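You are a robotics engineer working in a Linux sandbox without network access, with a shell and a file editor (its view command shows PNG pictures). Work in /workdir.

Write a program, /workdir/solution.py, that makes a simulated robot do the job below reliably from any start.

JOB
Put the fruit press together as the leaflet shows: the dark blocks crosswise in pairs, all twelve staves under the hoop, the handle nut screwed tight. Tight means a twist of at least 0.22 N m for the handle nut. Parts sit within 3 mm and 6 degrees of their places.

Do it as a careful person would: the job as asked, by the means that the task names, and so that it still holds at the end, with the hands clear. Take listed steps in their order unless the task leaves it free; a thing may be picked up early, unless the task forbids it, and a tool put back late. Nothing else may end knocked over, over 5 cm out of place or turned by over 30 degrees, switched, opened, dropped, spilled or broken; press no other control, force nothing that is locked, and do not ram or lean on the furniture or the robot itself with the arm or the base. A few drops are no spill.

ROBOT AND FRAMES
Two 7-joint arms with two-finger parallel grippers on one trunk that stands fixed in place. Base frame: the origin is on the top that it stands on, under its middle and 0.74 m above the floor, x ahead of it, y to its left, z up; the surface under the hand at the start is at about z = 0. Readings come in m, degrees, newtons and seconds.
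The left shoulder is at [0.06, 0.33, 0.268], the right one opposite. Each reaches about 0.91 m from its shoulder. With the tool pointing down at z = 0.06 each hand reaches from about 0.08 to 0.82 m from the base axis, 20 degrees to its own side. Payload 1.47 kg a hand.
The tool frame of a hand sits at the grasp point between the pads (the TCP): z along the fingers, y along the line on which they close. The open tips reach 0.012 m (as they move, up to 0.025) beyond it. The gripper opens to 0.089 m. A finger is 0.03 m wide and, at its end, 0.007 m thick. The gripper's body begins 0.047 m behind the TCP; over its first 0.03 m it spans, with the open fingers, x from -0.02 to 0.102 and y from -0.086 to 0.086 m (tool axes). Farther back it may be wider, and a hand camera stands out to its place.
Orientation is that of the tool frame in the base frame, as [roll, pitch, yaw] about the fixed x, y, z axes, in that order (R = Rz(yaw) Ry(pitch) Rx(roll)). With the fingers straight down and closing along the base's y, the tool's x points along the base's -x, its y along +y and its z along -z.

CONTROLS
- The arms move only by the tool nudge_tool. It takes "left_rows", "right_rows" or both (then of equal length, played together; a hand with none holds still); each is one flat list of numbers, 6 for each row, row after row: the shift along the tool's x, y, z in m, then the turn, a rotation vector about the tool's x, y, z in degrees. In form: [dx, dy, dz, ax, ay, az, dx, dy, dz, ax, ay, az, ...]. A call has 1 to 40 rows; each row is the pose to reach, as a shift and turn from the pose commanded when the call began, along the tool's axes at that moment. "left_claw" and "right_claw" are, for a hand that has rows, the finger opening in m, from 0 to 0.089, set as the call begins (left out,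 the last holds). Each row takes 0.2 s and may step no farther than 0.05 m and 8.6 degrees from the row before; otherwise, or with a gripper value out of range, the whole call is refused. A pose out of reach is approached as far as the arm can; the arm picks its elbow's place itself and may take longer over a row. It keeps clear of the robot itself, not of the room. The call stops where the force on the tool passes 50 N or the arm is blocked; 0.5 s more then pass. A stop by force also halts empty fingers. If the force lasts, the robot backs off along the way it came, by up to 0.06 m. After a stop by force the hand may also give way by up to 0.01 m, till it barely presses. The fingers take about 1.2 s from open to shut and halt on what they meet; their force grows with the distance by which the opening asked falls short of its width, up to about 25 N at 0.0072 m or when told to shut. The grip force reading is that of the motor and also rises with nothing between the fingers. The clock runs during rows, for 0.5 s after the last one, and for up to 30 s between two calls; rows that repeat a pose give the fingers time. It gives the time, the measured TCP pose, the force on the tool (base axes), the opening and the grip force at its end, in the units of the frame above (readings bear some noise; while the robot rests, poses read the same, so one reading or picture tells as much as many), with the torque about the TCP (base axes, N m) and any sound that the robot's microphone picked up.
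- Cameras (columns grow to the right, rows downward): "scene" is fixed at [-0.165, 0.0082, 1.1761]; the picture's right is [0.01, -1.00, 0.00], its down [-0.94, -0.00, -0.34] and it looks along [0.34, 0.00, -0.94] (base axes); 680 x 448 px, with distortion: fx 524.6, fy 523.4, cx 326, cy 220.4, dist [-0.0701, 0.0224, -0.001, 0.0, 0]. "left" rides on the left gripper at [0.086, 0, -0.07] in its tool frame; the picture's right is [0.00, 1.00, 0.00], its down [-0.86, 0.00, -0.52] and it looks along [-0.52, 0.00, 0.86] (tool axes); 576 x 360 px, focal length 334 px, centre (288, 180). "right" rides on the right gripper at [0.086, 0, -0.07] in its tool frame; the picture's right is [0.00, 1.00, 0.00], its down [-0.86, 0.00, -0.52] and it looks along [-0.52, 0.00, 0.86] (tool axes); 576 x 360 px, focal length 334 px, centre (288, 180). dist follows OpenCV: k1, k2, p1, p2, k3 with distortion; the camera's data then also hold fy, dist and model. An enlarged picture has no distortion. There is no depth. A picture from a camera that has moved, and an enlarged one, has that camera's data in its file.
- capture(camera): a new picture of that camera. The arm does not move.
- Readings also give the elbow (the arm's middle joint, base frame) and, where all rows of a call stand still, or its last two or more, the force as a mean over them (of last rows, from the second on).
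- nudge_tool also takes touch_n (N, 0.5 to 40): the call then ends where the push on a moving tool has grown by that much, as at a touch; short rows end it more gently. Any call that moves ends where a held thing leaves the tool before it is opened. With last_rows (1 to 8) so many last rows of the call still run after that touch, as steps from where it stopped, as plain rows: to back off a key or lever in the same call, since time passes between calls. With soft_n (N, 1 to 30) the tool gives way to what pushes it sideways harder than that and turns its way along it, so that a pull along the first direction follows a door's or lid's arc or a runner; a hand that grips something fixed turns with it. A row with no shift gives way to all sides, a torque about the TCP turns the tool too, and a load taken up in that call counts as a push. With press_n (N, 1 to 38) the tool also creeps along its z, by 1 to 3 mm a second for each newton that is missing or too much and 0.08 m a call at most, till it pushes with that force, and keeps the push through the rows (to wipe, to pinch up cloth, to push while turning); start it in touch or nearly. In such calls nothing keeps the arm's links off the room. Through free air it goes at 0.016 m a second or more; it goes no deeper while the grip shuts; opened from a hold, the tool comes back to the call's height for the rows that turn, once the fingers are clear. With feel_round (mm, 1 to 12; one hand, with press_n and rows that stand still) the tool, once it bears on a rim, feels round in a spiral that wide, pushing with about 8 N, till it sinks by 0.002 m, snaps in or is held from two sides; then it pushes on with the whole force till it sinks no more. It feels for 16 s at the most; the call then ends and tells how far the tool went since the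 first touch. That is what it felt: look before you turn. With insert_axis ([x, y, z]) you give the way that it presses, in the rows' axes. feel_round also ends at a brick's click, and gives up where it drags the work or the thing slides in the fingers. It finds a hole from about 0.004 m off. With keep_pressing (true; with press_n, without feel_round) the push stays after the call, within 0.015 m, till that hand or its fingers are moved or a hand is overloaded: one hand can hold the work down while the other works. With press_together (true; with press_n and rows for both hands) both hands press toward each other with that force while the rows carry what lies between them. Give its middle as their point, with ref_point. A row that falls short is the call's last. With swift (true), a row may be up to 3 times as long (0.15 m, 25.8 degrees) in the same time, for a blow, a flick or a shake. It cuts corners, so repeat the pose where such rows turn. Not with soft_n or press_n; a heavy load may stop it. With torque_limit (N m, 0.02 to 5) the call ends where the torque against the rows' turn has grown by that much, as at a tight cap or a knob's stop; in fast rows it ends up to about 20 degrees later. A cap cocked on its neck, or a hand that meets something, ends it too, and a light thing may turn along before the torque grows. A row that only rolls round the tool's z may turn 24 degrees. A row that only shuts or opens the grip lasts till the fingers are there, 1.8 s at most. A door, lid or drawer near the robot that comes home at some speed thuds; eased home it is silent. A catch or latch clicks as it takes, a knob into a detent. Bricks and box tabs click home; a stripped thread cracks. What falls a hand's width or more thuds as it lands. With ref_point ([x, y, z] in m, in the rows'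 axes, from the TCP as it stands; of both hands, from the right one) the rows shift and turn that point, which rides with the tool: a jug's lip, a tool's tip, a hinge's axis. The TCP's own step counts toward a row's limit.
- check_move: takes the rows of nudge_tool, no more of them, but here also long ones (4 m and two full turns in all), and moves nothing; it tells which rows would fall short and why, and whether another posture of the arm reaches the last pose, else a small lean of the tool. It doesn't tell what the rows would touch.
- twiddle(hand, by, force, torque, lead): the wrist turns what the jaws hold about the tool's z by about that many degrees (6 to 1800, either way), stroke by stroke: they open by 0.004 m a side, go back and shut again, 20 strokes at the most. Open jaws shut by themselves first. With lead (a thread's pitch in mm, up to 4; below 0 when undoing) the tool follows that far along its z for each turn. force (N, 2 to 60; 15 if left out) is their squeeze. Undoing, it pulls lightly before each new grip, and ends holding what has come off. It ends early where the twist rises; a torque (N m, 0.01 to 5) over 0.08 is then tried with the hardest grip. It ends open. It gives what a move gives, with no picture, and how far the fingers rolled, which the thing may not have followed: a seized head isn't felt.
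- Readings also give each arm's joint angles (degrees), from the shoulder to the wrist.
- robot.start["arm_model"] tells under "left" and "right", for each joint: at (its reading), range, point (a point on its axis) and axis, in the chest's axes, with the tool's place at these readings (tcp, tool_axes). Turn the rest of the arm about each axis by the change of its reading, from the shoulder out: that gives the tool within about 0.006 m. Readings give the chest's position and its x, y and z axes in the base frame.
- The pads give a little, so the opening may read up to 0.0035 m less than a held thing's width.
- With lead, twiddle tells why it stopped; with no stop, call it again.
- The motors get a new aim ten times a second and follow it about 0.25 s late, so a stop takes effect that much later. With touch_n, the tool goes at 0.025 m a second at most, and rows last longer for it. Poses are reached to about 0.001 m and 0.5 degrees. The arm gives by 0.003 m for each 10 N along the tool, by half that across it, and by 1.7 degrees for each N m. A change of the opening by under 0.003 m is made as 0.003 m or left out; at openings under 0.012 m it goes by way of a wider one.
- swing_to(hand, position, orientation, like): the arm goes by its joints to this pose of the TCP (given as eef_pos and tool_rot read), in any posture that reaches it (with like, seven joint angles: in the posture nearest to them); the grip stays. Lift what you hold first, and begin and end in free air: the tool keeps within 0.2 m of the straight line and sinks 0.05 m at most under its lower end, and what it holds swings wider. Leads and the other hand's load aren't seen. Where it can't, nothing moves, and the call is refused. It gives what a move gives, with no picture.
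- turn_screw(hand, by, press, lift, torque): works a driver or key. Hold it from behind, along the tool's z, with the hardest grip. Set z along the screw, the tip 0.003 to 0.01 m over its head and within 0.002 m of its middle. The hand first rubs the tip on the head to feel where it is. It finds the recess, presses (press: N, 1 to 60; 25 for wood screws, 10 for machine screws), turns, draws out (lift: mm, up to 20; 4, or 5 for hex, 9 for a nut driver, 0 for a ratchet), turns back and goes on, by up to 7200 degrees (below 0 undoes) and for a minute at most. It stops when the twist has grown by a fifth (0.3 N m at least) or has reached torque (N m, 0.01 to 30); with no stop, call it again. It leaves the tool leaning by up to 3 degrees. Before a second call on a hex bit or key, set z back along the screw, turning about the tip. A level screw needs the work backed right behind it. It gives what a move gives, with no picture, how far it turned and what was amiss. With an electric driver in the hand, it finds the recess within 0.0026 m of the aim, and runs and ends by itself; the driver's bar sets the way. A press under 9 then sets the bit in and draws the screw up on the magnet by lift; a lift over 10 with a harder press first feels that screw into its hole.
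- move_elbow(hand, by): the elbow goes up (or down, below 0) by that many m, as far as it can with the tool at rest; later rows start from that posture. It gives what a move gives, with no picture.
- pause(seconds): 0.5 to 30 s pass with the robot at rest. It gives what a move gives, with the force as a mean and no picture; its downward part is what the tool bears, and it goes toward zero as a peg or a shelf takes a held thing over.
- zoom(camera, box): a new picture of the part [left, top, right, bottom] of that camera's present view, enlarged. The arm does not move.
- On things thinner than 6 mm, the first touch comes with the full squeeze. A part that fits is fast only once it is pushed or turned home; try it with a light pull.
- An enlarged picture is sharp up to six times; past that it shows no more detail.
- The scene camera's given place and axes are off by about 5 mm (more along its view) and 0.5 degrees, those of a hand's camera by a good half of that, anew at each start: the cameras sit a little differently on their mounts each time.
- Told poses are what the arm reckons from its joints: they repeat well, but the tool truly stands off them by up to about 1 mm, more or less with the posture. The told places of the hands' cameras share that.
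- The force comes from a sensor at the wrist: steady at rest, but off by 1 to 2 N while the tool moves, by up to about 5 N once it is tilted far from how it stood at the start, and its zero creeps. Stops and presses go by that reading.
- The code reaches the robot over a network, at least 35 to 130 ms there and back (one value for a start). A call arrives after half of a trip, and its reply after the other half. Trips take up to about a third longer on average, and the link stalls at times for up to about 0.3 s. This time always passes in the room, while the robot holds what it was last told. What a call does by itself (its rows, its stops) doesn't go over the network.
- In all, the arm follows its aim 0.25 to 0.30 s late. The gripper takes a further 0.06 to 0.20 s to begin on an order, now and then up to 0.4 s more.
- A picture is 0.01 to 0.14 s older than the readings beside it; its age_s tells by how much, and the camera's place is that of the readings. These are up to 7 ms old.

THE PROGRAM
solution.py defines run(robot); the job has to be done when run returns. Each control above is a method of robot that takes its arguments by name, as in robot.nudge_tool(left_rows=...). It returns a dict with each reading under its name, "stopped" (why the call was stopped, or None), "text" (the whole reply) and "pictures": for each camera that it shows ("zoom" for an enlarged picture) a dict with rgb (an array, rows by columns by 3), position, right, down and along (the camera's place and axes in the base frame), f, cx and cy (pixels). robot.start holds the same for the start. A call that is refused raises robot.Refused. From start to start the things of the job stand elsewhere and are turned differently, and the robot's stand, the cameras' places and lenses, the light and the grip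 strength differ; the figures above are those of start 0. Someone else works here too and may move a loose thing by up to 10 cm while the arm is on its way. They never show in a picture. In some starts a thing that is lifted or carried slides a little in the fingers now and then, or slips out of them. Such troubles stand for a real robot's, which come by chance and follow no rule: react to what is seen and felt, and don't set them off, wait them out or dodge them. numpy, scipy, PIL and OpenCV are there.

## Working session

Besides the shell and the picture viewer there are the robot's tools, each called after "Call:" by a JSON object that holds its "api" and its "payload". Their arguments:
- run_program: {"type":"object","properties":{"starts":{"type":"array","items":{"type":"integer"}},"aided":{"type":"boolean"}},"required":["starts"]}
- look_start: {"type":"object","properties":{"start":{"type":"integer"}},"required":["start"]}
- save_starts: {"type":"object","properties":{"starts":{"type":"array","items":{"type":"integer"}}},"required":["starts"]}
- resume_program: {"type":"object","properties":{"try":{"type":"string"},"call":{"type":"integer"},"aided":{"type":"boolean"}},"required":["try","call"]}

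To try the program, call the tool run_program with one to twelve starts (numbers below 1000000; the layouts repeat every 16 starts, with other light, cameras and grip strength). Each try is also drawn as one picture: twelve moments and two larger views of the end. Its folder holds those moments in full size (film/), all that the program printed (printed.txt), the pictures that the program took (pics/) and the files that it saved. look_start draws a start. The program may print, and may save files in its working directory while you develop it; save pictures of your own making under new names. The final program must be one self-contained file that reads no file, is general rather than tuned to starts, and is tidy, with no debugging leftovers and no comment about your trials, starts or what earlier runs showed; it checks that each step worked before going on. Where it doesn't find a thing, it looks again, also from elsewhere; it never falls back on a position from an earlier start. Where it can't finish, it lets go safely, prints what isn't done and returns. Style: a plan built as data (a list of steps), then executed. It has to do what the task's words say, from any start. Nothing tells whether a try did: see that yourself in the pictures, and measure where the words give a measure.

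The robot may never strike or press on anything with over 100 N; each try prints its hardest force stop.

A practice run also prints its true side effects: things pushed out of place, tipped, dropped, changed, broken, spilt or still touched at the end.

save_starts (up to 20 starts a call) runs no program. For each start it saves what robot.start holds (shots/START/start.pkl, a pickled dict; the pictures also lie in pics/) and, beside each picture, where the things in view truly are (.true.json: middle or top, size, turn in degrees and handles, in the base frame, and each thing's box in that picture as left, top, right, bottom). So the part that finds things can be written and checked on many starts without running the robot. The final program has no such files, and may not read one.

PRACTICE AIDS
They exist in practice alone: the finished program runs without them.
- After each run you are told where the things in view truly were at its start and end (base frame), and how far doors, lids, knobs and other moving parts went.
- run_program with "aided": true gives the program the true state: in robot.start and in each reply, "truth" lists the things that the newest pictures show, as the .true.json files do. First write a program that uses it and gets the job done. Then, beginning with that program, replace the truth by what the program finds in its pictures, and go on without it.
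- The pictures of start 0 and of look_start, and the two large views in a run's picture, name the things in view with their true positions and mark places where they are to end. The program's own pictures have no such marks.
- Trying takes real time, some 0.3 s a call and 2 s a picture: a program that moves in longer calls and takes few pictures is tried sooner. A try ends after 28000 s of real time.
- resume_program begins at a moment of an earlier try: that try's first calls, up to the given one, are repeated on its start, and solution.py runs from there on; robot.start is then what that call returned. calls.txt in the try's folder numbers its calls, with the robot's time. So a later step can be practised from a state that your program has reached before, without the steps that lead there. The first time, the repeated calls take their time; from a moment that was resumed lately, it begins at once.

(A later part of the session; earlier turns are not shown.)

```bash
cd /workdir; cat src/50_view*
```

```text
# ---------------------------------------------------------------- seeing

Outline = namedtuple("Outline", "points directions share")
Edges = namedtuple("Edges", "pixels normals offsets contrasts")
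Match = namedtuple("Match", "pose edges colour share")


def ramp(values, none, full):
    return np.clip((values - none) / (full - none), 0, 1)


class View:
    """One picture of a hand's camera, with what stood in its way."""

    def __init__(self, rig, hand, picture):
        self.rig, self.hand, self.tool = rig, hand, rig.pose(hand)
        self.told = shift(*picture["position"])
        self.told[:3, :3] = Rotation.from_matrix(np.transpose([picture[axis] for axis in ("right", "down", "along")])).as_matrix()
        self.focal, self.centre = picture["f"], np.array([picture["cx"], picture["cy"]]) - 0.5
        self.rgb = picture["rgb"].astype(np.float32)
        self.size = np.array(self.rgb.shape[1::-1])
        self.level = cv2.GaussianBlur(np.sqrt(self.rgb + 10), (0, 0), 0.8)
        along = cv2.blur(self.level, (1, 5))
        self.faint = max(0.12, 3 * float(np.median(np.linalg.norm(along[:, 2:] - along[:, :-2], axis=2))))
        self.fingers = Thing(finger_shape(rig.opening(hand)), self.tool)
        arm = rig.arms[hand]
        lower = arm.ball_links <= 4
        centres, radii = rig.body(rig.other(hand))
        self.ball_centres = np.vstack([arm.balls(rig.posture(hand)[None])[0, lower], centres[radii > 0.006]])
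        self.ball_radii = np.r_[arm.radii[lower], radii[radii > 0.006]]
        self.colours = {}

    @property
    def camera(self):
        return self.told @ self.rig.camera_error[self.hand]

    @property
    def eye(self):
        return self.camera[:3, 3]

    def flatten(self, local):
        return self.focal * local[..., :2] / np.maximum(local[..., 2:], 1e-3) + self.centre

    def project(self, points):
        return self.flatten(carry(inverse(self.camera), points))

    def on_plane(self, pixels, height):
        """Where the pixels' rays meet a level plane."""
        rays = np.c_[(pixels - self.centre) / self.focal, np.ones(len(pixels))] @ self.camera[:3, :3].T
        return self.eye + rays * ((height - self.eye[2]) / np.minimum(rays[:, 2:], -0.05))

    def pixel_size(self, point):
        return np.linalg.norm(point - self.eye) / self.focal

    def frames(self, pixels):
        return ((pixels > 3) & (pixels < self.size - 4)).all(-1)

    def shows(self, points, others=()):
        """Which points lie in the picture with nothing known before them."""
        eye, shown = self.eye, self.frames(self.project(points))
        if shown.any():
            ways, balls = points[shown] - eye, self.ball_centres - eye
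            lengths = (ways ** 2).sum(1)[:, None]
            along = np.clip(ways @ balls.T / lengths, 0, 1)
            clear = ((balls ** 2).sum(1) - 2 * along * (ways @ balls.T) + along ** 2 * lengths > self.ball_radii ** 2).all(1)
            near = eye + ways - 0.003 * unit(ways)
            for thing in (self.fingers, *others):
                clear &= ~thing.hides(eye, near, 0.001)
            shown[shown] = clear
        return shown

    def own_edges(self, thing, pixels_apart):
        """The edges that a thing turns to the camera."""
        eye, step = carry(inverse(thing.pose), self.eye), pixels_apart * self.pixel_size(thing.middle)
        points, directions = map(np.vstack, zip(*[solid.edges(eye, step) for solid in thing.shape.solids if solid.drawn]))
        points, directions = carry(thing.pose, points), directions @ thing.pose[:3, :3].T
        across = np.linalg.norm(np.cross(directions, unit(points - self.eye)), axis=1) > 0.25
        seen = across & ~thing.hides(self.eye, points, -0.0002)
        return points[seen], directions[seen]

    def outline(self, thing, others=()):
        points, directions = self.own_edges(thing, 5)
        shown = self.shows(points, [other for other in others if other is not thing])
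        return Outline(points[shown], directions[shown], shown.mean() if len(shown) else 0)

    def sample(self, image, pixels):
        flat = pixels.reshape(len(pixels), -1, 2).astype(np.float32)
        values = cv2.remap(image, flat, None, cv2.INTER_LINEAR, borderMode=cv2.BORDER_REPLICATE)
        return values.reshape(pixels.shape[:-1] + image.shape[2:])

    def nearest_edges(self, outline, reach):
        """For each point: its pixel, the normal there, and how far along it the picture has an edge (or nan)."""
        pixels = self.project(outline.points)
        along = unit(self.project(outline.points + 1e-4 * outline.directions) - pixels)
        normals = along[:, ::-1] * (1, -1)
        steps = np.arange(-np.ceil(reach) - 2, np.ceil(reach) + 3)
        grid = pixels[:, None, None] + steps[:, None, None] * normals[:, None, None] + np.arange(-2, 3)[:, None] * along[:, None, None]
        profile = self.sample(self.level, grid).mean(2)
        strength = np.linalg.norm(profile[:, 2:] - profile[:, :-2], axis=2)
        before, here, after = strength[:, :-2], strength[:, 1:-1], strength[:, 2:]
        offsets = steps[2:-2] + 0.5 * (before - after) / np.minimum(before - 2 * here + after, -1e-6)
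        peaks = (here >= before) & (here > after) & (here > self.faint)
        worth = peaks * np.sqrt(np.minimum(here, 8 * self.faint)) * np.exp(-(steps[2:-2] / reach) ** 2)
        best = np.arange(len(pixels)), worth.argmax(1)
        return Edges(pixels, normals, np.where(peaks[best], offsets[best], np.nan), worth[best] ** 2 / (8 * self.faint))

    def table_pixels(self):
        """The colours that the picture has where the table lies before the robot."""
        points = np.stack(np.meshgrid(spaced(0.05, 0.55, 0.01), spaced(-0.42, 0.42, 0.01), 0.0), -1).reshape(-1, 3)
        columns, rows = self.project(points[self.shows(points)]).astype(int).T
        return self.rgb[rows, columns]

    def colour(self, name):
        """How well each pixel has a colour, judged against that of the table."""
        if not self.colours:
            light = np.log((cv2.GaussianBlur(self.rgb, (0, 0), 1.0) + 6) / (self.rig.table_colour[self.hand] + 6))
            red, yellow, bright = light[..., 0] - light[..., 1], light[..., 1] - light[..., 2], light.mean(2)
            hue, strength = np.degrees(np.arctan2(yellow, red)), np.hypot(red, yellow)
            grey = ramp(strength, 0.28, 0.18)
            self.colours = {
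                "red": ramp(np.abs(hue + 12), 28, 20) * ramp(strength, 0.07, 0.13),
                "dark": ramp(np.abs(hue - 29), 26, 19) * ramp(strength, 0.05, 0.1) * ramp(bright, 0.1, -0.15),
                "oak": ramp(np.abs(hue - 60), 20, 13) * ramp(strength, 0.15, 0.25),
                "black": grey * ramp(bright, -0.35, -0.7),
                "steel": grey}
        return self.colours[name]

    def unblocked(self, others):
        """The mask of the pixels that look on the table past all that is known."""
        grid = np.stack(np.meshgrid(*[np.arange(2, side, 4) for side in self.size]), -1)
        points = self.on_plane(grid.reshape(-1, 2), 0.01)
        return cv2.resize(self.shows(points, others).reshape(grid.shape[:2]).astype(np.float32), tuple(self.size))

    @cached_property
    def edge_maps(self):
        """For six directions, how well an edge with that normal lies near each pixel."""
        size = self.pixel_size(self.on_plane(self.centre[None], 0)[0])
        level = cv2.GaussianBlur(self.level, (0, 0), max(0.3, 0.0005 / size))
        across, down = (cv2.Sobel(level, -1, *order) * max(1, 0.0005 / size) / 4 for order in ((1, 0), (0, 1)))
        whole = np.sqrt((across ** 2 + down ** 2).sum(2))
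        brush = cv2.getStructuringElement(cv2.MORPH_ELLIPSE, (2 * int(0.002 / size + 0.5) + 1,) * 2)
        maps = []
        for angle in np.radians(np.arange(0, 180, 30)):
            part = np.linalg.norm(across * np.cos(angle) + down * np.sin(angle), axis=2).astype(np.float32)
            edge = ramp(part, self.faint, 3 * self.faint) * (part > 0.9 * whole)
            maps.append(cv2.GaussianBlur(cv2.dilate(edge, brush), (0, 0), 0.001 / size) - 0.3)
        return np.array(maps)

    def support(self, maps, points, directions):
        """The edge maps' values for edges through points; rows of points share their directions."""
        pixels, first = self.project(points), points.reshape(-1, *directions.shape)[0]
        along = self.project(first + 1e-4 * directions) - self.project(first)
        bins = np.round(np.degrees(np.arctan2(along[:, 0], -along[:, 1])) / 30).astype(int) % 6
        columns, rows = np.moveaxis(np.clip(pixels + 0.5, 0, self.size - 1).astype(int), -1, 0)
        return maps[bins, rows, columns] * self.frames(pixels)


def adjust(shape, views, poses_of, spread, reaches, others=(), seen=None):
    """The values for which poses_of(values), one pose for each view, lays the shape's edges on the pictures'.

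    Edges are first sought about the poses in seen, where these are given.
    """
    spread = np.array(spread, float)
    values = np.zeros(len(spread))
    for reach in reaches:
        pairs = []
        for index, (view, pose) in enumerate(zip(views, seen or poses_of(values * spread))):
            thing = Thing(shape, pose)
            outline = view.outline(thing, others)
            if len(outline.points):
                span = max(2, reach / view.pixel_size(thing.middle))
                pixels, normals, offsets, _ = view.nearest_edges(outline, span)
                good = ~np.isnan(offsets)
                pairs.append((index, inverse(view.camera), carry(inverse(pose), outline.points[good]),
                              (pixels + normals * offsets[:, None])[good], normals[good] / (0.3 * span)))
        if not pairs:
            break

        def misses(trial):
            poses = poses_of(trial * spread)
            return np.concatenate([((views[index].flatten(carry(back @ poses[index], points)) - pixels) * normals).sum(1)
                                   for index, back, points, pixels, normals in pairs])

        now = misses(values)
        slopes = np.transpose([(misses(values + 0.01 * step) - now) / 0.01 for step in np.eye(len(values))])
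        change = np.zeros(len(values))
        for softness in (100, 3, 2, 1, 1):
            weighted = slopes.T * 0.25 / (1 + ((now + slopes @ change) / softness) ** 2) ** 1.5
            change = -np.linalg.solve(weighted @ slopes + np.eye(len(values)), weighted @ now + values)
        values, seen = values + change, None
    return values * spread


def judge(thing, view, others=()):
    """How well a view bears out a thing: the shares of its edges and its colours that are there, and of it that shows."""
    others = [other for other in others if other is not thing]
    outline = view.outline(thing, others)
    if len(outline.points) < 8:
        return Match(thing.pose, 0.0, 0.0, 0.0)
    near = max(1.2, 0.0008 / view.pixel_size(thing.middle))
    edges = np.mean(np.abs(view.nearest_edges(outline, 1.5 * near).offsets) < near)
    tints = []
    for colour, core in thing.shape.cores.items():
        points = carry(thing.pose, core)
        points = points[view.shows(points, others)]
        if len(points):
            tints.append(view.sample(view.colour(colour), view.project(points)[:, None]).mean())
    return Match(thing.pose, edges, min(tints, default=1.0), outline.share)


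def refit(thing, view, spread, reaches, others=(), axes=np.eye(4)):
    """Fit a thing to a view; spread tells how far it may shift and turn along the axes."""
    others = [other for other in others if other is not thing]
    hinge = shift(*thing.middle)
    hinge[:3, :3] = axes[:3, :3]
    rest = inverse(hinge) @ thing.pose
    twist = adjust(thing.shape, [view], lambda twist: [hinge @ pose_of(twist) @ rest], spread, reaches, others)
    return judge(Thing(thing.shape, hinge @ pose_of(twist) @ rest), view, others)


def hunt(view, shape, poses, others, area, most=6):
    """Places in a view where a thing may lie in one of the poses, shifted over an area; the likeliest first."""
    corners = view.on_plane(np.array([(0, 0), (0, 1), (1, 0), (1, 1)]) * view.size, 0)[:, :2]
    low, high = np.maximum(corners.min(0) - shape.radius, area[0]), np.minimum(corners.max(0) + shape.radius, area[1])
    step = max(0.004, shape.radius / 35)
    spots = np.stack(np.meshgrid(np.arange(low[0], high[0], step), np.arange(low[1], high[1], step), 0.0), -1).reshape(-1, 3)
    if not len(spots):
        return []
    free = view.unblocked(others)
    maps, found = view.edge_maps * free, []
    colour, core = next(iter(shape.cores.items()), (None, None))
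    if colour:
        core, tint = core[::max(1, len(core) // 10)], view.colour(colour) * free
        size = view.pixel_size(view.on_plane(view.centre[None], 0)[0])
        close = cv2.distanceTransform((tint < 0.5).astype(np.uint8), cv2.DIST_L2, 3) < (0.004 + np.ptp(core, axis=0).max() / 2) / size
        middles = view.project(spots + carry(poses[0], shape.middle))
        spots, middles = spots[view.frames(middles)], middles[view.frames(middles)].astype(int)
        spots = spots[close[middles[:, 1], middles[:, 0]]]
    for pose in poses:
        places, tints = spots, np.ones(len(spots))
        if colour:
            columns, rows = np.clip(view.project(spots[:, None] + carry(pose, core)), 0, view.size - 1).astype(int).T
            tints = tint[rows, columns].mean(0)
            places, tints = spots[tints > 0.45], tints[tints > 0.45]
        cells = np.floor(places[:, :2] / (0.08 + shape.radius)) @ (1, 1000)
        for cell in np.unique(cells):
            inside = places[cells == cell]
            middle = inside.mean(0)
            points, directions = view.own_edges(Thing(shape, shift(*middle) @ pose), max(5, 0.1 * shape.radius / view.pixel_size(middle)))
            if len(points):
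                scores = view.support(maps, points - middle + inside[:, None], directions).mean(1) + 0.2 * (tints[cells == cell] - 1)
                found += [(scores[index], shift(*inside[index]) @ pose) for index in np.argsort(-scores)[:4] if scores[index] > 0.05]
    chosen = []
    for _, pose in sorted(found, key=lambda pair: -pair[0]):
        if all(np.linalg.norm(carry(pose, shape.middle) - carry(other, shape.middle)) > 0.6 * shape.radius for other in chosen):
            chosen.append(pose)
            if len(chosen) == most:
                break
    return chosen


def table_edge(views, axis, places, along, length, others):
    """The first of the places on an axis where a straight edge of some length crosses the table's plane, or None."""
    points = np.zeros((len(places), len(along), 3))
    points[..., axis], points[..., 1 - axis] = places[:, None], along
    directions = np.tile(np.eye(3)[1 - axis], (len(along), 1))
    edges = []
    for view in views:
        shown = view.shows(points.reshape(-1, 3), others).reshape(points.shape[:2])
        there = (view.support(view.edge_maps, points, directions) > 0.15) & shown
        long_enough = (there.sum(1) * (along[1] - along[0]) > length) & (there.sum(1) > 0.85 * shown.sum(1))
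        edges += list(np.flatnonzero(long_enough)[:1])
    return places[min(edges)] if edges else None
```

```bash
cd /workdir; cat src/60_room*
```

```text
# ---------------------------------------------------------------- knowing the table

STOCK = ((FULL_RACK, 2), (DISC, 1), (HOOP, 1), (COLLAR, 1), (BLOCK, 4), (NUT, 1))
LYING = {BLOCK: [shift(-BLOCK_HEIGHT / 2, 0, 0.011) @ ALONG_X],
         STAVE: [shift(-STAVE_LENGTH / 2, 0, 0.005) @ ALONG_X, shift(-STAVE_LENGTH / 2, 0, 0.014) @ ALONG_X @ turn(z=90)],
         NUT: [shift(-HUB_HEIGHT / 2, 0, HUB_RADIUS) @ ALONG_X]}
FIRST_LOOKS = (("left", 0.42, 0.42), ("right", 0.42, -0.05), ("right", 0.2, -0.12), ("right", 0.36, -0.5),
               ("left", 0.15, 0.15), ("left", 0.4, 0.15))
FURTHER_LOOKS = [("left" if y > 0 else "right", x, y) for y in (0.55, -0.4, 0.25, -0.15, -0.7, 0.02, 0.8) for x in (0.25, 0.55, 0.05)]
ON_TABLE = (0.01, 0.01, 0.0002, 0.1, 0.1, 10)
UNCALIBRATED = (0.01, 0.01, 0.008, 0.4, 0.4, 3)
FROM_AFAR = (0.005, 0.003, 0.002, 0.0012)
FROM_NEAR = (0.005, 0.003, 0.0015, 0.001, 0.0006)


def viewpoint(target, distance, heading, elevation):
    """The tool pose from which the camera looks at a point, so many degrees below the horizon."""
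    tool = pointing_down(heading, elevation - 90 + CAMERA_TILT)
    return shift(*(target - carry(tool @ CAMERA_MOUNT, np.array([0, 0, distance])))) @ tool


def resting_poses(shape, fallen):
    """For each side that a thing rests on as laid out, or also after a fall, its poses about the origin."""
    upright = [[turn(z=angle) for angle in range(0, shape.period or 1, 6 if shape.radius > 0.08 else 12)]]
    lying = [[turn(z=angle) @ pose for angle in range(0, 180 if shape.reversible else 360, 9)] for pose in LYING.get(shape, ())]
    return upright + lying if fallen else lying if shape is NUT else upright


def merit(match):
    return match.edges * match.colour * min(1, 0.4 + match.share)


def believable(match, share=0.45, colour=0.6):
    return match.edges > 0.6 and match.colour >= colour and match.share > share


def cheapest(routes):
    return min(filter(None, routes), key=lambda route: route.cost, default=None)


class Room:
    """Finds the things on the table and keeps track of them."""

    def __init__(self, rig):
        self.rig, self.things = rig, rig.things
        self.pan = None
        self.seated, self.parking = {}, {}
        self.at_work = None

    def area(self):
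        return np.array([(-0.08, self.rig.side_wall - (0.45 if self.pan is None else 0)), (self.rig.far_wall, 1.0)])

    def loose(self, shape):
        return [thing for thing in self.things if thing.shape is shape and thing not in self.seated]

    def move_pan(self, pose):
        self.pan.pose = pose
        for thing, seat in self.seated.items():
            thing.pose = pose @ seat

    def find_parking(self):
        """Choose for each hand a place up on its own side, out of the other's way."""
        rig, middle = self.rig, self.pan.pose[:2, 3]
        for hand, arm in rig.arms.items():
            routes = []
            for x, y, heading in product((0.2, 0.32, 0.44), (0.38, 0.48, 0.58), (0, 90 * arm.mirror, 180)):
                pose = shift(x, middle[1] - arm.mirror * y, 0.38) @ pointing_down(heading)
                route = rig.route(hand, [pose], np.zeros(7)) if rig.hand_gap(pose, WIDE_OPEN) > 0.04 else None
                if route:
                    nearest = np.linalg.norm(arm.balls(route.posture[None])[0, arm.ball_links > 2, :2] - middle, axis=1).min()
                    routes.append(route._replace(cost=route.cost + 6 * max(0, 0.42 - nearest)))
            if not routes:
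                raise Trouble(f"there is no room to park the {hand} arm")
            self.parking[hand] = cheapest(routes)

    def call_on(self, hand):
        """Give a hand the middle of the table."""
        if self.at_work != hand:
            self.rig.travel(self.parking[self.rig.other(hand)])
            self.at_work = hand

    def look(self, hand, target, distance, headings=range(0, 360, 45), elevations=(90, 75, 60), radius=None):
        """A picture of a point from the handiest of several sides."""
        rig, target = self.rig, np.array(target)
        routes = []
        for heading in headings:
            for elevation in elevations:
                pose = viewpoint(target, distance, heading, elevation)
                route = rig.route(hand, [pose]) if rig.hand_gap(pose, rig.opening(hand)) > 0.02 else None
                routes.append(route and route._replace(cost=route.cost + 0.01 * abs(elevation - elevations[0])))
        rig.travel(cheapest(routes))
        return rig.picture(hand, radius and target, radius)

    def sightings(self, shape, views, area=None, fallen=False, spread=ON_TABLE, guesses=(), ignored=()):
        """Believable places of a shape in the views where nothing else is known to be; the best first."""
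        others, area = self.rig.in_sight(*ignored), self.area() if area is None else area
        matches = []
        for view in views:
            starts = [pose for poses in resting_poses(shape, fallen) for pose in hunt(view, shape, poses, others, area)]
            matches += [refit(Thing(shape, pose), view, spread, FROM_AFAR, others) for pose in [*guesses, *starts]]
        bases = np.array([arm.shoulder[:2] for arm in self.rig.arms.values()])
        found = []
        for match in sorted(filter(believable, matches), key=merit, reverse=True):
            thing = Thing(shape, match.pose)
            skin = carry(match.pose, shape.skin)
            if (all(np.mean(other.gaps(skin, 0) < -0.002) < 0.1 for other in others)
                    and all(np.linalg.norm(thing.middle - other.middle) > 0.6 * shape.radius for other in found)
                    and np.linalg.norm(skin[:, None, :2] - bases, axis=2).min() > 0.05):
                found.append(thing)
        return found

    def find_walls(self, views):
        rig, known = self.rig, self.rig.in_sight()
        side = table_edge(views, 1, np.arange(rig.side_wall + 0.02, -1.1, -0.003), spaced(0.1, 0.72, 0.005), 0.2, known)
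        far = table_edge(views, 0, np.arange(0.7, 1.1, 0.003), spaced(-0.9, 0.9, 0.005), 0.12, known)
        rig.side_wall = rig.side_wall if side is None else side + 0.005
        rig.far_wall = rig.far_wall if far is None else far - 0.005

    def find_leaflet(self, views):
        """Put the leaflet's stand in the place of the room that was kept free for it."""
        known = self.rig.in_sight()
        spots = np.stack(np.meshgrid(spaced(0.42, 0.72, 0.005), self.pan.pose[1, 3] + spaced(-0.4, 0.4, 0.005), 0.0), -1).reshape(-1, 3)
        points, directions = LEAFLET.solids[0].edges(np.zeros(3), 0.025)
        points, directions = points[::2], directions[::2]
        angles = range(-12, 13, 2)
        scores = np.zeros((len(angles), len(spots)))
        for view in views:
            maps = view.edge_maps * view.unblocked(known)
            for row, angle in zip(scores, angles):
                row += view.support(maps, carry(turn(z=angle), points) + spots[:, None], carry(turn(z=angle), directions)).mean(1)
        angle, spot = np.unravel_index(scores.argmax(), scores.shape)
        note("leaflet", scores.max())
        if scores.max() > 0.3:
            self.things[:] = known + [Thing(LEAFLET, shift(*spots[spot]) @ turn(z=angles[angle]))]

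    def turn_pan(self, shape, views, angles):
        """Turn the pan's frame by that one of the angles at which the views bear out a shape best."""
        poses = [self.pan.pose @ turn(z=angle) for angle in angles]
        others = [thing for thing in self.rig.in_sight() if thing.shape is not shape]
        worth = [sum((match.edges - 0.3) * match.share for match in (judge(Thing(shape, pose), view, others) for view in views))
                 for pose in poses]
        note("turn", shape.name, np.round(np.sort(worth)[-3:], 1))
        self.move_pan(poses[np.argmax(worth)])

    def calibrate(self, hand):
        """Learn how the camera sits on its hand from views of the pan from all round."""
        rig, views, seen = self.rig, [], []
        self.call_on(hand)
        target = carry(self.pan.pose, np.array([0, 0, 0.05]))
        first = heading_of(rig.pose(hand) @ turn(y=180))
        for quarter, distance in enumerate((0.28, 0.28, 0.28, 0.28, 0.38)):
            headings = first + 90 * quarter + np.array([0, -20, 20])
            try:
                view = self.look(hand, target, distance, headings, (85, 75) if quarter == 4 else (62, 75))
            except Trouble:
                continue
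            near = self.pan.pose[:2, 3] + [[-0.025], [0.025]]
            matches = [refit(Thing(PAN, pose), view, UNCALIBRATED, (0.003, 0.003, 0.002, 0.001))
                       for height in spaced(-0.015, 0.015, 0.006)
                       for pose in hunt(view, PAN, [shift(z=height) @ turn(z=heading_of(self.pan.pose))], [], near, 1)]
            for match in sorted(filter(believable, matches), key=merit)[-1:]:
                views.append(view)
                seen.append(match.pose)
        if len(views) < 3:
            raise Trouble(f"the {hand} camera did not see the pan from enough sides")

        def pan_pose(values):
            return self.pan.pose @ shift(*values[6:8]) @ turn(z=values[8])

        def poses_of(values):
            return [view.camera @ inverse(pose_of(values[:6])) @ inverse(view.camera) @ pan_pose(values) for view in views]

        def improve(seen):
            values = adjust(PAN, views, poses_of, (0.004, 0.004, 0.008) + (0.6,) * 3 + (0.02, 0.02, 3), (0.002, 0.0015, 0.001), seen=seen)
            rig.camera_error[hand] = rig.camera_error[hand] @ pose_of(values[:6])
            self.move_pan(pan_pose(values))

        improve(seen)
        self.turn_pan(PAN, views, range(-14, 15, 2))
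        improve(None)
        note("calib", hand, len(views), twist_of(rig.camera_error[hand]), self.pan.pose[:2, 3], round(heading_of(self.pan.pose), 1), np.round([judge(self.pan, view).edges for view in views], 2))
        return views

    def count_stock(self, views):
        """Add what the views show of the parts that are still missing, and tell whether all are there."""
        for shape, count in STOCK:
            missing = count - len(self.loose(RACK if shape is FULL_RACK else shape))
            for thing in self.sightings(shape, views)[:missing] if missing else ():
                if shape is FULL_RACK:
                    self.things += [Thing(RACK, thing.pose)] + [Thing(STAVE, thing.pose @ place) for place in RACK_PLACES]
                else:
                    self.things.append(thing)
        return all(len(self.loose(RACK if shape is FULL_RACK else shape)) == count for shape, count in STOCK)

    def take_stock(self):
        """Find the walls, the pan and all parts, and calibrate both cameras."""
        rig, further = self.rig, iter(FURTHER_LOOKS)
        rig.ground = SPINDLE_TOP
        self.things.append(Thing(UNSEEN, np.eye(4)))
        views = [View(rig, hand, rig.robot.start["pictures"][hand]) for hand in HANDS]

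        def overlook(hand, x, y):
            try:
                if self.pan:
                    self.call_on(hand)
                views.append(self.look(hand, (x, y, 0), 0.5, (0, 180, -45, -90, 45, 90) if abs(y) > 0.45 else (0, 180)))
            except Trouble as trouble:
                note(trouble)

        def look_further(what):
            look = next(further, None)
            if look is None:
                raise Trouble(f"could not find {what}")
            overlook(*look)

        for look in FIRST_LOOKS:
            overlook(*look)
        for hand in HANDS:
            rig.table_colour[hand] = np.median(np.vstack([view.table_pixels() for view in views if view.hand == hand]), axis=0)
        pans = self.sightings(PAN, views[2:], spread=UNCALIBRATED)
        while not pans:
            look_further("the pan")
            pans = self.sightings(PAN, views[-1:], spread=UNCALIBRATED)
        self.pan = Thing(PAN, levelled(pans[0].pose))
        self.things.append(self.pan)
        self.find_walls(views)
        self.find_parking()
        close = self.calibrate("right") + self.calibrate("left")
        self.turn_pan(SPOUT, close, range(0, 360, 30))
        self.find_leaflet(views)
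        self.find_walls(views)
        rig.ground = 0.0
        complete = self.count_stock(views)
        while not complete:
            look_further("all parts")
            complete = self.count_stock(views[-1:])
        note("walls", rig.side_wall, rig.far_wall, [(t.shape.name, t.pose[:2, 3].round(3).tolist(), round(heading_of(t.pose))) for t in self.things if t.shape is not STAVE])

    def in_pan(self, thing):
        return np.linalg.norm(thing.middle[:2] - self.pan.pose[:2, 3]) < 0.11

    def group_of(self, thing):
        """The things that stand and move together with this one."""
        if thing is self.pan or thing in self.seated:
            return [self.pan, *self.seated]
        for rack in self.loose(RACK) if thing.shape is STAVE else ():
            staves = [stave for stave in self.loose(STAVE) if rack.gaps(stave.pose[None, :3, 3], 0)[0] < 0]
            if thing in staves:
                return [rack] + staves
        return [thing]

    def move_group(self, group, pose):
        change = pose @ inverse(group[0].pose)
        for member in group:
            member.pose = change @ member.pose

    def search(self, hand, group, guesses=()):
        """Look about for things that stand together, and give the view that shows them."""
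        whole = joined(group)
        shape, spot = whole.shape, whole.middle * (1, 1, 0)
        for distance, headings in ((0.32, range(0, 360, 45)), (0.45, (0, 45, -45)), (0.45, (180, 135, -135)),
                                   (0.4, (90, 45, 135)), (0.4, (-90, -45, -135))):
            try:
                view = self.look(hand, spot, distance, headings)
            except Trouble:
                continue
            for glimpse in self.sightings(shape, [view], spot[:2] + [[-0.25], [0.25]], True, guesses=guesses, ignored=group):
                closer = self.rig.picture(hand, glimpse.middle, shape.radius + 0.02)
                found = self.sightings(shape, [closer], glimpse.middle[:2] + [[-0.02], [0.02]], True, guesses=[glimpse.pose], ignored=group)
                note("seek", shape.name, show(glimpse.pose), [(show(one.pose), np.round(judge(one, closer, self.rig.in_sight(*group))[1:], 2), off(group[0], one.pose)) for one in found])
                if found:
                    self.move_group(group, found[0].pose)
                    return closer
        raise Trouble(f"could not find the {shape.name} again")

    def seek(self, hand, thing, guesses=()):
        """Find a thing again that was moved or has fallen, first of all at the poses in guesses."""
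        if thing not in self.things:
            self.things.append(thing)
        group = self.group_of(thing)
        if len(group) > 1:
            view = self.search(hand, group)
            if group[0] is self.pan or believable(judge(thing, view, self.things), share=0.2):
                return
        self.search(hand, [thing], guesses)

    def free_spots(self, thing):
        """Places on the table with room all round for a thing, the roomiest and nearest first."""
        rig = self.rig
        spots = np.stack(np.meshgrid(spaced(0.14, 0.52, 0.02), self.pan.pose[1, 3] + spaced(-0.5, 0.5, 0.02), 0.02), -1).reshape(-1, 3)
        gaps = np.min([other.gaps(spots, 0.0) for other in self.things if other is not thing] + [spots[:, 1] - rig.side_wall - 0.06]
                      + [np.linalg.norm(spots[:, :2] - arm.shoulder[:2], axis=1) - 0.14 for arm in rig.arms.values()], axis=0)
        chosen = []
        for index in np.argsort(0.1 * np.linalg.norm(spots - thing.middle, axis=1) - np.minimum(gaps, 0.11)):
            if gaps[index] > thing.shape.radius + 0.01 and all(np.linalg.norm(spots[index] - other) > 0.1 for other in chosen):
                chosen.append(spots[index])
        return [shift(*spot[:2]) for spot in chosen[:6]]
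```

```bash
cd /workdir; cat src/70_work*
```

```text
# ---------------------------------------------------------------- handling the parts

Grip = namedtuple("Grip", "pose width approach release")
Choice = namedtuple("Choice", "cost hand thing grip source goal")
IN_FINGERS = np.array((0.0004, 0.0003, 0.0006, 0.3, 0.5, 0.3))
PIVOTS = range(-12, 13, 4)
PAN_IN_PLACE = (0.002, 0.002, 0.0005, 0.15, 0.15, 0.5)
ON_SEAT = (0.002, 0.002, 0.0015, 0.5, 0.5, 2)
ON_SPINDLE = (0.0007, 0.0007, 0.002, 0.2, 0.2, 5)
BESIDE_SPINDLE = shift(-0.035, 0.02)
OVER_PRESS = 0.152
OVER_TABLE = 0.12
ATTEMPTS = 12
STROKE = 160
TIGHT = 0.4


def grip(tips, width, approach, release, heading=0.0, lean=0.0, corner=0.0):
    """A grip in a part's frame, with the finger tips (or a point aside from their middle) at a place."""
    pose = shift(*tips) @ pointing_down(heading, lean) @ shift(corner, 0, -tip_reach(width))
    return Grip(pose, width, approach, release)


GRIPS = {
    DISC: [grip((0, 0, DISC_THICKNESS + 0.0015), 0.028, 0.05, 0.042, lean=lean, corner=0.016) for lean in (40, 47)],
    BLOCK: [grip((0, 0, 0.008), 0.074, WIDE_OPEN, WIDE_OPEN, lean=lean) for lean in (12, -12)]
    + [grip((x, 0, 0.003), 0.074, WIDE_OPEN, WIDE_OPEN, lean=lean, corner=0.016 * np.sign(lean))
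       for lean, x in ((28, 0.007), (-30, -0.007), (45, 0))],
    COLLAR: [grip((0, 0, 0.0112), 0.030, 0.052, 0.044)]
    + [grip((x, 0, 0.0112), 0.030, 0.052, 0.044, lean=lean, corner=0.016) for lean, x in ((30, 0.001), (45, 0))],
    STAVE: [grip((0, 0, STAVE_LENGTH - 0.026), 0.010, 0.03, 0.02, heading=90)],
    HOOP: [grip((0.069, 0, 0.004), 0.020, 0.042, 0.03, heading=heading) for heading in (90, -90)],
    NUT: [grip((0, 0, 0.012), 0.030, 0.046, 0.042, heading=90)]}
TURNING_GRIP = grip((0, 0, 0.018), 0.030, 0.046, 0.044, heading=90)
# The nut is set down on its rim, as the fingers reach below it, and tips upright when they leave.
NUT_ON_RIM = shift(0.0135) @ turn(y=14) @ shift(-0.0135)
# Grips that bring a part to a better spot or set it upright, each list with the pose in which they leave it.
SHIFTS = {
    BLOCK: [(np.eye(4), [
        *[grip((0, y, 0.004), 0.022, 0.044, 0.04, 90, lean, 0.016 * np.sign(lean))
          for y in (0, -0.02, 0.02) for lean in (0, 25, -30, 45, -15)],
        grip((0.0053, 0, 0.0167), 0.074, WIDE_OPEN, WIDE_OPEN, lean=55),
        grip((-0.0037, 0, 0.0183), 0.074, WIDE_OPEN, WIDE_OPEN, lean=-35)])],
    STAVE: [(np.eye(4), [
        *[grip((0.0035, 0, 0.075), 0.028, 0.048, 0.046, lean=lean, corner=0.016) for lean in (-45, -36)],
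        grip((0.0035, 0, 0.075), 0.028, 0.048, 0.046, 180, 56, -0.016),
        grip((0, 0.010, 0.07), 0.010, 0.03, 0.03, 90, -45, 0.016)])],
    NUT: [(NUT_ON_RIM, [
        grip((0.0071, 0, 0.0174), 0.030, 0.046, 0.044, lean=-45, corner=0.016),
        grip((0.0071, 0, 0.0129), 0.030, 0.046, 0.044, lean=-36, corner=0.016),
        grip((0.0065, 0, 0.0210), 0.030, 0.046, 0.044, 180, 54, -0.016)]),
        (LYING[NUT][0], [
            *[grip((0.012, 0, 0.021), 0.030, 0.046, 0.044, heading, lean, corner) for heading, lean, corner in (
                (0, -90, 0.013), (180, 90, -0.013), (0, -115, 0), (180, 115, 0))],
            *[Grip(shift(z=HUB_HEIGHT / 2) @ turn(y=-90) @ grip((0, 0, -0.011), HUB_HEIGHT, 0, 0, heading, lean, 0.016 * np.sign(lean)).pose,
                   HUB_HEIGHT, 0.062, 0.06) for heading in (90, -90) for lean in (0, 30, -30)]])]}


def turned_about(spot, rest=np.eye(4)):
    return [spot @ turn(z=angle) @ rest for angle in range(0, 360, 45)]


def find_in_fingers(thing, view, others, pivots):
    """The pose of a held part. It counts as having sunk or pivoted only where its edges across the fingers show that."""
    def fit(pose, freedom):
        return refit(Thing(thing.shape, pose), view, freedom * IN_FINGERS, (0.002, 0.001, 0.0006), others, view.tool).pose

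    def worth(pose):
        outline = view.outline(Thing(thing.shape, pose), others)
        weights = 0.03 + (outline.directions @ view.tool[:3, 1]) ** 2
        contrasts = view.nearest_edges(outline, 0.002 / view.pixel_size(thing.middle)).contrasts if len(weights) else []
        x, _, z, _, angle, _ = twist_of(inverse(view.tool) @ pose @ inverse(thing.pose) @ view.tool)
        return weights @ contrasts / (weights.sum() + 1) - 0.03 * np.sqrt(abs(angle) / 2) - 0.05 * np.sqrt(np.hypot(x, z) / 0.004)

    best = max((fit(raised(thing.pose, -sunk), 1) for sunk in np.arange(-0.003, 0.02, 0.003)), key=worth)
    pivoted = [fit(raised(view.tool @ turn(y=angle) @ inverse(view.tool) @ best, -sunk), 3)
               for angle in pivots for sunk in (-0.003, 0, 0.003)]
    return max([best] + pivoted, key=worth)


class Worker:
    """Takes parts up and puts them in their places."""

    def __init__(self, robot):
        self.rig = Rig(robot)
        self.room = Room(self.rig)
        self.choice = None
        self.setbacks = Counter()

    def approach(self, hand, start, pose, opening, spare=()):
        """The route by which the tool comes straight from start to a pose and rises again, if there is room for it."""
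        rig, balls = self.rig, gripper_balls(opening)
        way = [pose + (start - pose) * part for part in (0, 0.25, 0.6, 1)] + [raised(pose, 0.03)]
        if tilt_of(pose) < 120 or any(rig.hand_gap(stop, opening, spare) < 0 for stop in way):
            return None
        route = rig.route(hand, [start, pose, raised(pose, 0.1)], self.room.parking[rig.other(hand)].posture)
        gap = min(thing.gaps(carry(pose, balls[:, :3]), balls[:, 3]).min() for thing in rig.things if thing not in spare)
        return route and route._replace(cost=route.cost + 30 * max(0, 0.015 - gap))

    def route_to_take(self, hand, thing, hold, source):
        pose = source @ hold.pose
        return self.approach(hand, pose @ shift(z=-0.09), pose, hold.approach, [thing])

    def route_to_put(self, hand, thing, hold, goal, over):
        pose = goal @ hold.pose
        return self.approach(hand, raised(pose, over - goal[2, 3]), pose, hold.release, [thing])

    def choose(self, things, grips, goals, over):
        """The cheapest choice of hand, part, grip and goal, or None; the part comes down from the height over."""
        def best(options):
            return min(((route.cost + extra, *rest) for route, extra, *rest in options if route),
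                       key=lambda option: option[0], default=None)

        choices = []
        for (rank, hold), hand in product(enumerate(grips), HANDS):
            extra = 0.1 * rank + 0.4 * (hand != self.room.at_work)
            if all(choice.cost > extra + 0.5 for choice in choices):
                start = best((self.route_to_take(hand, thing, hold, pose), self.setbacks[hand, thing, id(hold)], thing, pose)
                             for thing in things for pose in alike(thing.shape, thing.pose))
                end = start and best((self.route_to_put(hand, start[1], hold, goal, over), 0, goal) for goal in goals)
                if end:
                    choices.append(Choice(start[0] + end[0] + extra, hand, start[1], hold, start[2], end[1]))
        return min(choices, key=lambda choice: choice.cost, default=None)

    def examine(self, hand, thing):
        """Look at a thing from where the hand is and correct its pose."""
        group = self.room.group_of(thing)
        whole = joined(group)
        view = self.rig.picture(hand, whole.middle, whole.shape.radius + 0.015)
        up, rolls = np.abs(whole.pose[2, :3]), thing.shape is NUT
        spread = np.r_[0.003 - 0.0027 * up, 0.3 + 2.7 * up + (0, 0, 5 * rolls)]
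        match = refit(whole, view, spread, FROM_NEAR, self.rig.in_sight(*group), whole.pose)
        note("examine", thing.shape.name, show(inverse(whole.pose) @ match.pose), np.round(match[1:], 2))
        if not believable(match, share=0.2, colour=0.4):
            raise Trouble(f"the {thing.shape.name} is not where it was")
        self.room.move_group(group, match.pose)

    def close_on(self, hand, thing, hold):
        width = self.rig.claw(hand, 0)
        if not -0.005 < width - hold.width < 0.003:
            raise Trouble(f"the fingers missed the {thing.shape.name}")
        return width

    def pick(self, choice):
        rig, hand, thing, hold = self.rig, choice.hand, choice.thing, choice.grip
        self.choice, thing.pose = choice, choice.source
        self.room.call_on(hand)
        if abs(rig.opening(hand) - hold.approach) > 0.004:
            rig.claw(hand, hold.approach)
        rig.travel(self.route_to_take(hand, thing, hold, thing.pose))
        self.examine(hand, thing)
        pose = thing.pose @ hold.pose
        rig.glide(hand, pose @ shift(z=-0.045))
        rig.glide(hand, pose, step=0.005, touch_n=8)
        self.examine(hand, thing)
        width = self.close_on(hand, thing, hold)
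        in_hand = inverse(rig.pose(hand)) @ thing.pose
        rig.load[hand] = Load(thing, shift(y=(inverse(hold.pose) - in_hand)[1, 3]) @ in_hand, width)
        rig.things.remove(thing)
        rig.glide(hand, raised(pose, 0.025), step=0.008)
        rig.glide(hand, raised(pose, 0.12))

    def look_at_load(self, hand):
        """See how the held part sits in the fingers. Against the press, a pivot of a plain piece of wood can't be told."""
        rig, load = self.rig, self.rig.load[hand]
        view, thing = rig.picture(hand), load.thing
        pivots = () if thing.shape in (STAVE, BLOCK) and self.room.in_pan(thing) else PIVOTS
        thing.pose = find_in_fingers(thing, view, rig.things, pivots)
        note("in hand", show(inverse(view.tool @ load.in_hand) @ thing.pose), np.round(judge(thing, view, rig.things)[1:], 2), off(thing))
        rig.load[hand] = load._replace(in_hand=inverse(view.tool) @ thing.pose)
        return view

    def pan_in(self, view):
        """The pan's pose as this view has it, or None if it doesn't show there."""
        pan = self.room.pan
        match = refit(pan, view, PAN_IN_PLACE, (0.003, 0.002, 0.001, 0.001), self.rig.in_sight())
        note("pan", show(inverse(pan.pose) @ match.pose), np.round(match[1:], 2))
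        if believable(match, share=0.04, colour=0.6 if match.edges < 0.75 else 0):
            self.room.move_pan(levelled(match.pose))
            return match.pose
        return None

    def aim(self, choice, seat):
        """From over the press, the tool pose at which the held part is on its seat."""
        rig, room, hand, thing = self.rig, self.room, choice.hand, choice.thing
        for _ in range(2):
            route = self.route_to_put(hand, thing, choice.grip, room.pan.pose @ seat, OVER_PRESS)
            rig.travel(route)
            if thing.shape is NUT:
                rig.glide(hand, route.poses[0] @ BESIDE_SPINDLE)
            view = self.look_at_load(hand)
            if judge(thing, view, rig.things).edges < 0.4:
                raise Trouble(f"the {thing.shape.name} has turned in the fingers")
            pan = self.pan_in(view)
            if pan is not None:
                return pan @ seat
            room.seek(hand, room.pan)
        raise Trouble("the pan does not show")

    def lower(self, hand, goal, clear):
        """Let the held part down to a pose by touch, and tell whether it got there. Above the height clear it should meet nothing."""
        def tool_at(height):
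            return raised(goal, height - goal[2, 3]) @ inverse(rig.load[hand].in_hand)

        def short():
            return rig.load[hand].thing.pose[2, 3] - goal[2, 3]

        rig = self.rig
        if rig.slide(hand, tool_at(clear), step=0.005, touch_n=4):
            self.look_at_load(hand)
            if rig.slide(hand, tool_at(clear), step=0.003, touch_n=4):
                return False
        rig.settle(hand, tool_at(clear))
        for step, push in ((0.004, 5), (0.002, 7), (0.002, 9)):
            rig.slide(hand, tool_at(goal[2, 3] - 0.005), step=step, touch_n=push)
            note("lower", show(inverse(goal) @ rig.load[hand].thing.pose), rig.force(hand))
            if short() > 0.003:
                self.look_at_load(hand)
            if short() < 0.003:
                break
        return short() < 0.004

    def let_go(self, hand, opening):
        rig, load = self.rig, self.rig.load[hand]
        load.thing.pose, rig.load[hand] = rig.pose(hand) @ load.in_hand, None
        rig.things.append(load.thing)
        rig.claw(hand, opening)

    def rise(self, hand, height=0.17):
        """Go straight up till the whole gripper, with what it holds, is at least that high."""
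        rig, load = self.rig, self.rig.load[hand]
        points = [carry(rig.pose(hand), gripper_balls(rig.opening(hand))[:, :3])]
        points += [carry(load.thing.pose, load.thing.shape.skin)] if load else []
        lowest = np.vstack(points)[:, 2].min()
        if lowest < height:
            rig.slide(hand, raised(rig.pose(hand), height - lowest))

    def set_down(self, choice):
        """Put the held part on the table. The nut is let down from its rim by drawing the fingers aside."""
        rig, hand, hold, goal = self.rig, choice.hand, choice.grip, choice.goal
        rig.travel(self.route_to_put(hand, choice.thing, hold, goal, OVER_TABLE))
        self.look_at_load(hand)
        self.lower(hand, goal, goal[2, 3] + 0.012)
        self.let_go(hand, hold.release)
        choice.thing.pose = goal
        if choice.thing.shape is NUT and 5 < tilt_of(goal) < 30:
            choice.thing.pose = levelled(goal)
            rig.slide(hand, shift(*levelled(goal)[:3, :3] @ (-0.016, 0, 0.002)) @ rig.pose(hand), step=0.002)
        rig.slide(hand, rig.pose(hand) @ shift(z=-0.04), step=0.01)
        self.rise(hand)

    def leads_on(self, thing, pose):
        """Whether a part that is left in a pose can be taken from there, for the press or to be set upright."""
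        grips = GRIPS[thing.shape] if tilt_of(pose) < 30 else SHIFTS[thing.shape][0][1]
        pose = levelled(pose) if tilt_of(pose) < 30 else pose
        return any(self.route_to_take(hand, thing, hold, source)
                   for hold in grips for source in alike(thing.shape, pose) for hand in HANDS)

    def shift_part(self, things):
        """Bring one of the things to a free spot and, if that can be done, upright."""
        shape = things[0].shape
        for (rest, grips), thing in product(SHIFTS.get(shape, []) + [(np.eye(4), GRIPS[shape])], things):
            if any(self.route_to_take(hand, thing, hold, pose) for hold in grips for pose in alike(shape, thing.pose) for hand in HANDS):
                for spot in self.room.free_spots(thing):
                    goals = [goal for goal in turned_about(spot, rest) if self.leads_on(thing, goal)]
                    choice = self.choose([thing], grips, goals, OVER_TABLE)
                    if choice:
                        note("== shift", shape.name, choice.hand, round(choice.cost, 2), [hold is choice.grip for hold in grips].index(True))
                        self.pick(choice)
                        return self.set_down(choice)
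        raise Trouble(f"no hand can get at the {shape.name}")

    def insert(self, choice, seat, mouth):
        """Put the held part on its seat in the press; it first meets something at the height mouth."""
        rig, hand, thing = self.rig, choice.hand, choice.thing
        goal = self.aim(choice, seat)
        rig.settle(hand, raised(goal, OVER_PRESS - 0.003 - goal[2, 3]) @ inverse(rig.load[hand].in_hand))
        if not self.lower(hand, goal, mouth + 0.005):
            raise Trouble(f"the {thing.shape.name} does not go down to its seat")
        self.let_go(hand, choice.grip.release)
        thing.pose = self.room.pan.pose @ seat
        self.rise(hand)

    def check_seat(self, hand, thing, seat):
        """Make sure that a part lies on its seat, with a closer look if the first leaves a doubt."""
        rig, room = self.rig, self.room
        for closer in (False, True):
            view = room.look(hand, thing.middle, 0.26, elevations=(65, 80), radius=0.11) if closer else rig.picture(hand)
            pan = self.pan_in(view)
            goal = (room.pan.pose if pan is None else pan) @ seat
            match = refit(Thing(thing.shape, goal), view, ON_SEAT, FROM_NEAR, rig.in_sight(thing))
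            miss = twist_of(inverse(goal) @ match.pose)
            note("placed", show(pose_of(miss)), np.round(match[1:], 2), off(thing, goal))
            if believable(match, share=0.15) and np.linalg.norm(miss[:3]) < 0.002 + 0.0004 * closer and np.linalg.norm(miss[3:]) < 4:
                thing.pose, room.seated[thing] = room.pan.pose @ seat, seat
                return
        thing.pose = match.pose if believable(match, share=0.15) else thing.pose
        raise Trouble(f"the {thing.shape.name} is off its seat")

    def free_hand(self):
        """Put what the hand still holds on the table, and get the hand out from among the things."""
        rig, choice = self.rig, self.choice
        hand, thing = choice.hand, choice.thing
        if rig.load[hand]:
            self.rise(hand)
            goals = [choice.goal] if choice.goal[2, 3] < FLOOR / 2 + 0.005 else []
            goals += [goal for spot in self.room.free_spots(thing) for goal in turned_about(spot)]
            handy = (goal for goal in goals if self.route_to_put(hand, thing, choice.grip, goal, OVER_TABLE) and self.leads_on(thing, goal))
            self.set_down(choice._replace(goal=next(handy, choice.source)))
        elif rig.opening(hand) < choice.grip.release - 0.004:
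            rig.claw(hand, choice.grip.release)
        self.rise(hand)

    def persist(self, work, *arguments):
        """Do a piece of work till it tells that it is done; after trouble, find the part again first."""
        lost, last = False, "it took too many moves"
        for _ in range(ATTEMPTS):
            try:
                if lost:
                    self.free_hand()
                    self.room.seek(self.choice.hand, self.choice.thing, [self.choice.source, self.choice.goal])
                    lost = False
                if work(*arguments):
                    return
            except Trouble as trouble:
                note("TROUBLE", trouble)
                lost, last = self.choice is not None, trouble
                if lost:
                    self.setbacks[self.choice.hand, self.choice.thing, id(self.choice.grip)] += 0.4
        raise Trouble(last)

    def try_to_fit(self, shape, seats, mouth):
        room = self.room
        taken = [seat[:3, 3] for thing, seat in room.seated.items() if thing.shape is shape]
        free = [seat for seat in seats if all(np.linalg.norm(seat[:3, 3] - place) > 0.005 for place in taken)]
        goals = [room.pan.pose @ seat @ turn(z=angle) for seat in free
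                 for angle in range(0, 360, 30 if shape is NUT else shape.period or 30)]
        things = [thing for thing in room.loose(shape) if room.in_pan(thing)] or room.loose(shape)
        self.choice = None
        choice = self.choose(things, GRIPS[shape], goals, OVER_PRESS)
        if choice is None:
            self.shift_part(things)
            return False
        note("==", shape.name, choice.hand, round(choice.cost, 2), [hold is choice.grip for hold in GRIPS[shape]].index(True))
        seat = inverse(room.pan.pose) @ choice.goal
        self.pick(choice)
        self.insert(choice, seat, mouth)
        self.check_seat(choice.hand, choice.thing, seat)
        return True

    def fit(self, shape, seats, mouth):
        """Put one part of a shape on a free one of the seats."""
        self.persist(self.try_to_fit, shape, seats, mouth)

    def look_at_nut(self, hand, nut):
        """Find how high the nut stands on the spindle and where its handle points, and give that height."""
        rig, room = self.rig, self.room
        view = rig.picture(hand)
        self.pan_in(view)
        match = max((refit(Thing(NUT, nut.pose @ turn(z=angle)), view, ON_SPINDLE, FROM_NEAR, rig.in_sight(nut))
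                     for angle in range(0, 180, 10)), key=merit)
        note("nut", show(inverse(nut.pose) @ match.pose), np.round(match[1:], 2), round(match.pose[2, 3], 4))
        if not believable(match, colour=0.4):
            raise Trouble("the nut does not show on the spindle")
        room.seated[nut] = shift(z=match.pose[2, 3]) @ turn(z=heading_of(match.pose) - heading_of(room.pan.pose))
        room.move_pan(room.pan.pose)
        return match.pose[2, 3]

    def turn_nut(self, hand, nut, angle):
        """Grip the nut anew and turn it clockwise by an angle, or till it resists. Give the twist that it then bears."""
        def roll(angles, **options):
            rows = [(0.0, 0.0, 0.0, 0.0, 0.0, part) for part in angles]
            return rig.command("nudge_tool", **{hand + "_rows": np.ravel(rows).tolist()}, **options)

        rig, hold = self.rig, TURNING_GRIP
        starts = [pose @ hold.pose for pose in alike(NUT, nut.pose)]
        route = cheapest(rig.route(hand, [raised(start, 0.055)] + [start @ turn(z=part) for part in spaced(0, angle, 45)])
                         for start in starts)
        rig.travel(route)
        rig.glide(hand, route.poses[1], step=0.005, touch_n=8)
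        unloaded = rig.state[hand + "_torque"][2]
        self.close_on(hand, nut, hold)
        twist = 0.0
        if roll([*spaced(0, angle, 6), angle], press_n=4, torque_limit=TIGHT)["stopped"] and angle > 0:
            for _ in range(15):
                twist = roll([1, 2, 2, 2, 2])[hand + "_torque"][2] - unloaded
                note("twist", round(twist, 2))
                if twist > TIGHT:
                    break
        note("stroke", rig.force(hand), rig.posture(hand)[6])
        self.room.seated[nut] = shift(z=-THREAD_PITCH * angle / 360 * (twist == 0)) @ self.room.seated[nut]
        self.room.move_pan(self.room.pan.pose)
        rig.claw(hand, hold.release)
        rig.glide(hand, raised(rig.pose(hand), 0.055))
        return twist

    def try_to_tighten(self, height):
        """A nut that binds above that height is eased back before it is turned on."""
        hand, nut, twist = self.choice.hand, self.choice.thing, 0.0
        for _ in range(20):
            if self.look_at_nut(hand, nut) < height + 0.004 and twist > TIGHT:
                print(f"The handle nut is down and bore a twist of {twist:.2f} N m.")
                return True
            twist = self.turn_nut(hand, nut, -STROKE if twist > TIGHT else STROKE)
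        raise Trouble("the nut does not come tight")

    def tighten(self, height):
        """Screw the nut, which was just put on, down to a height."""
        self.persist(self.try_to_tighten, height)

    def take_stock(self):
        self.room.take_stock()

    def stand_clear(self):
        for route in self.room.parking.values():
            self.rig.travel(route)

    def give_up(self):
        """Leave nothing in the fingers and the hands clear, as far as that can be done."""
        def lay_down():
            for hand, load in self.rig.load.items():
                if load:
                    self.rig.slide(hand, raised(self.rig.pose(hand), -self.rig.pose(hand)[2, 3]), touch_n=5)
                    self.let_go(hand, self.choice.grip.release)
                    self.rise(hand)

        for remedy in (self.free_hand, lay_down, self.stand_clear)[0 if self.choice else 2:]:
            try:
                remedy()
            except Trouble as trouble:
                print(f"While letting go: {trouble}.")
```

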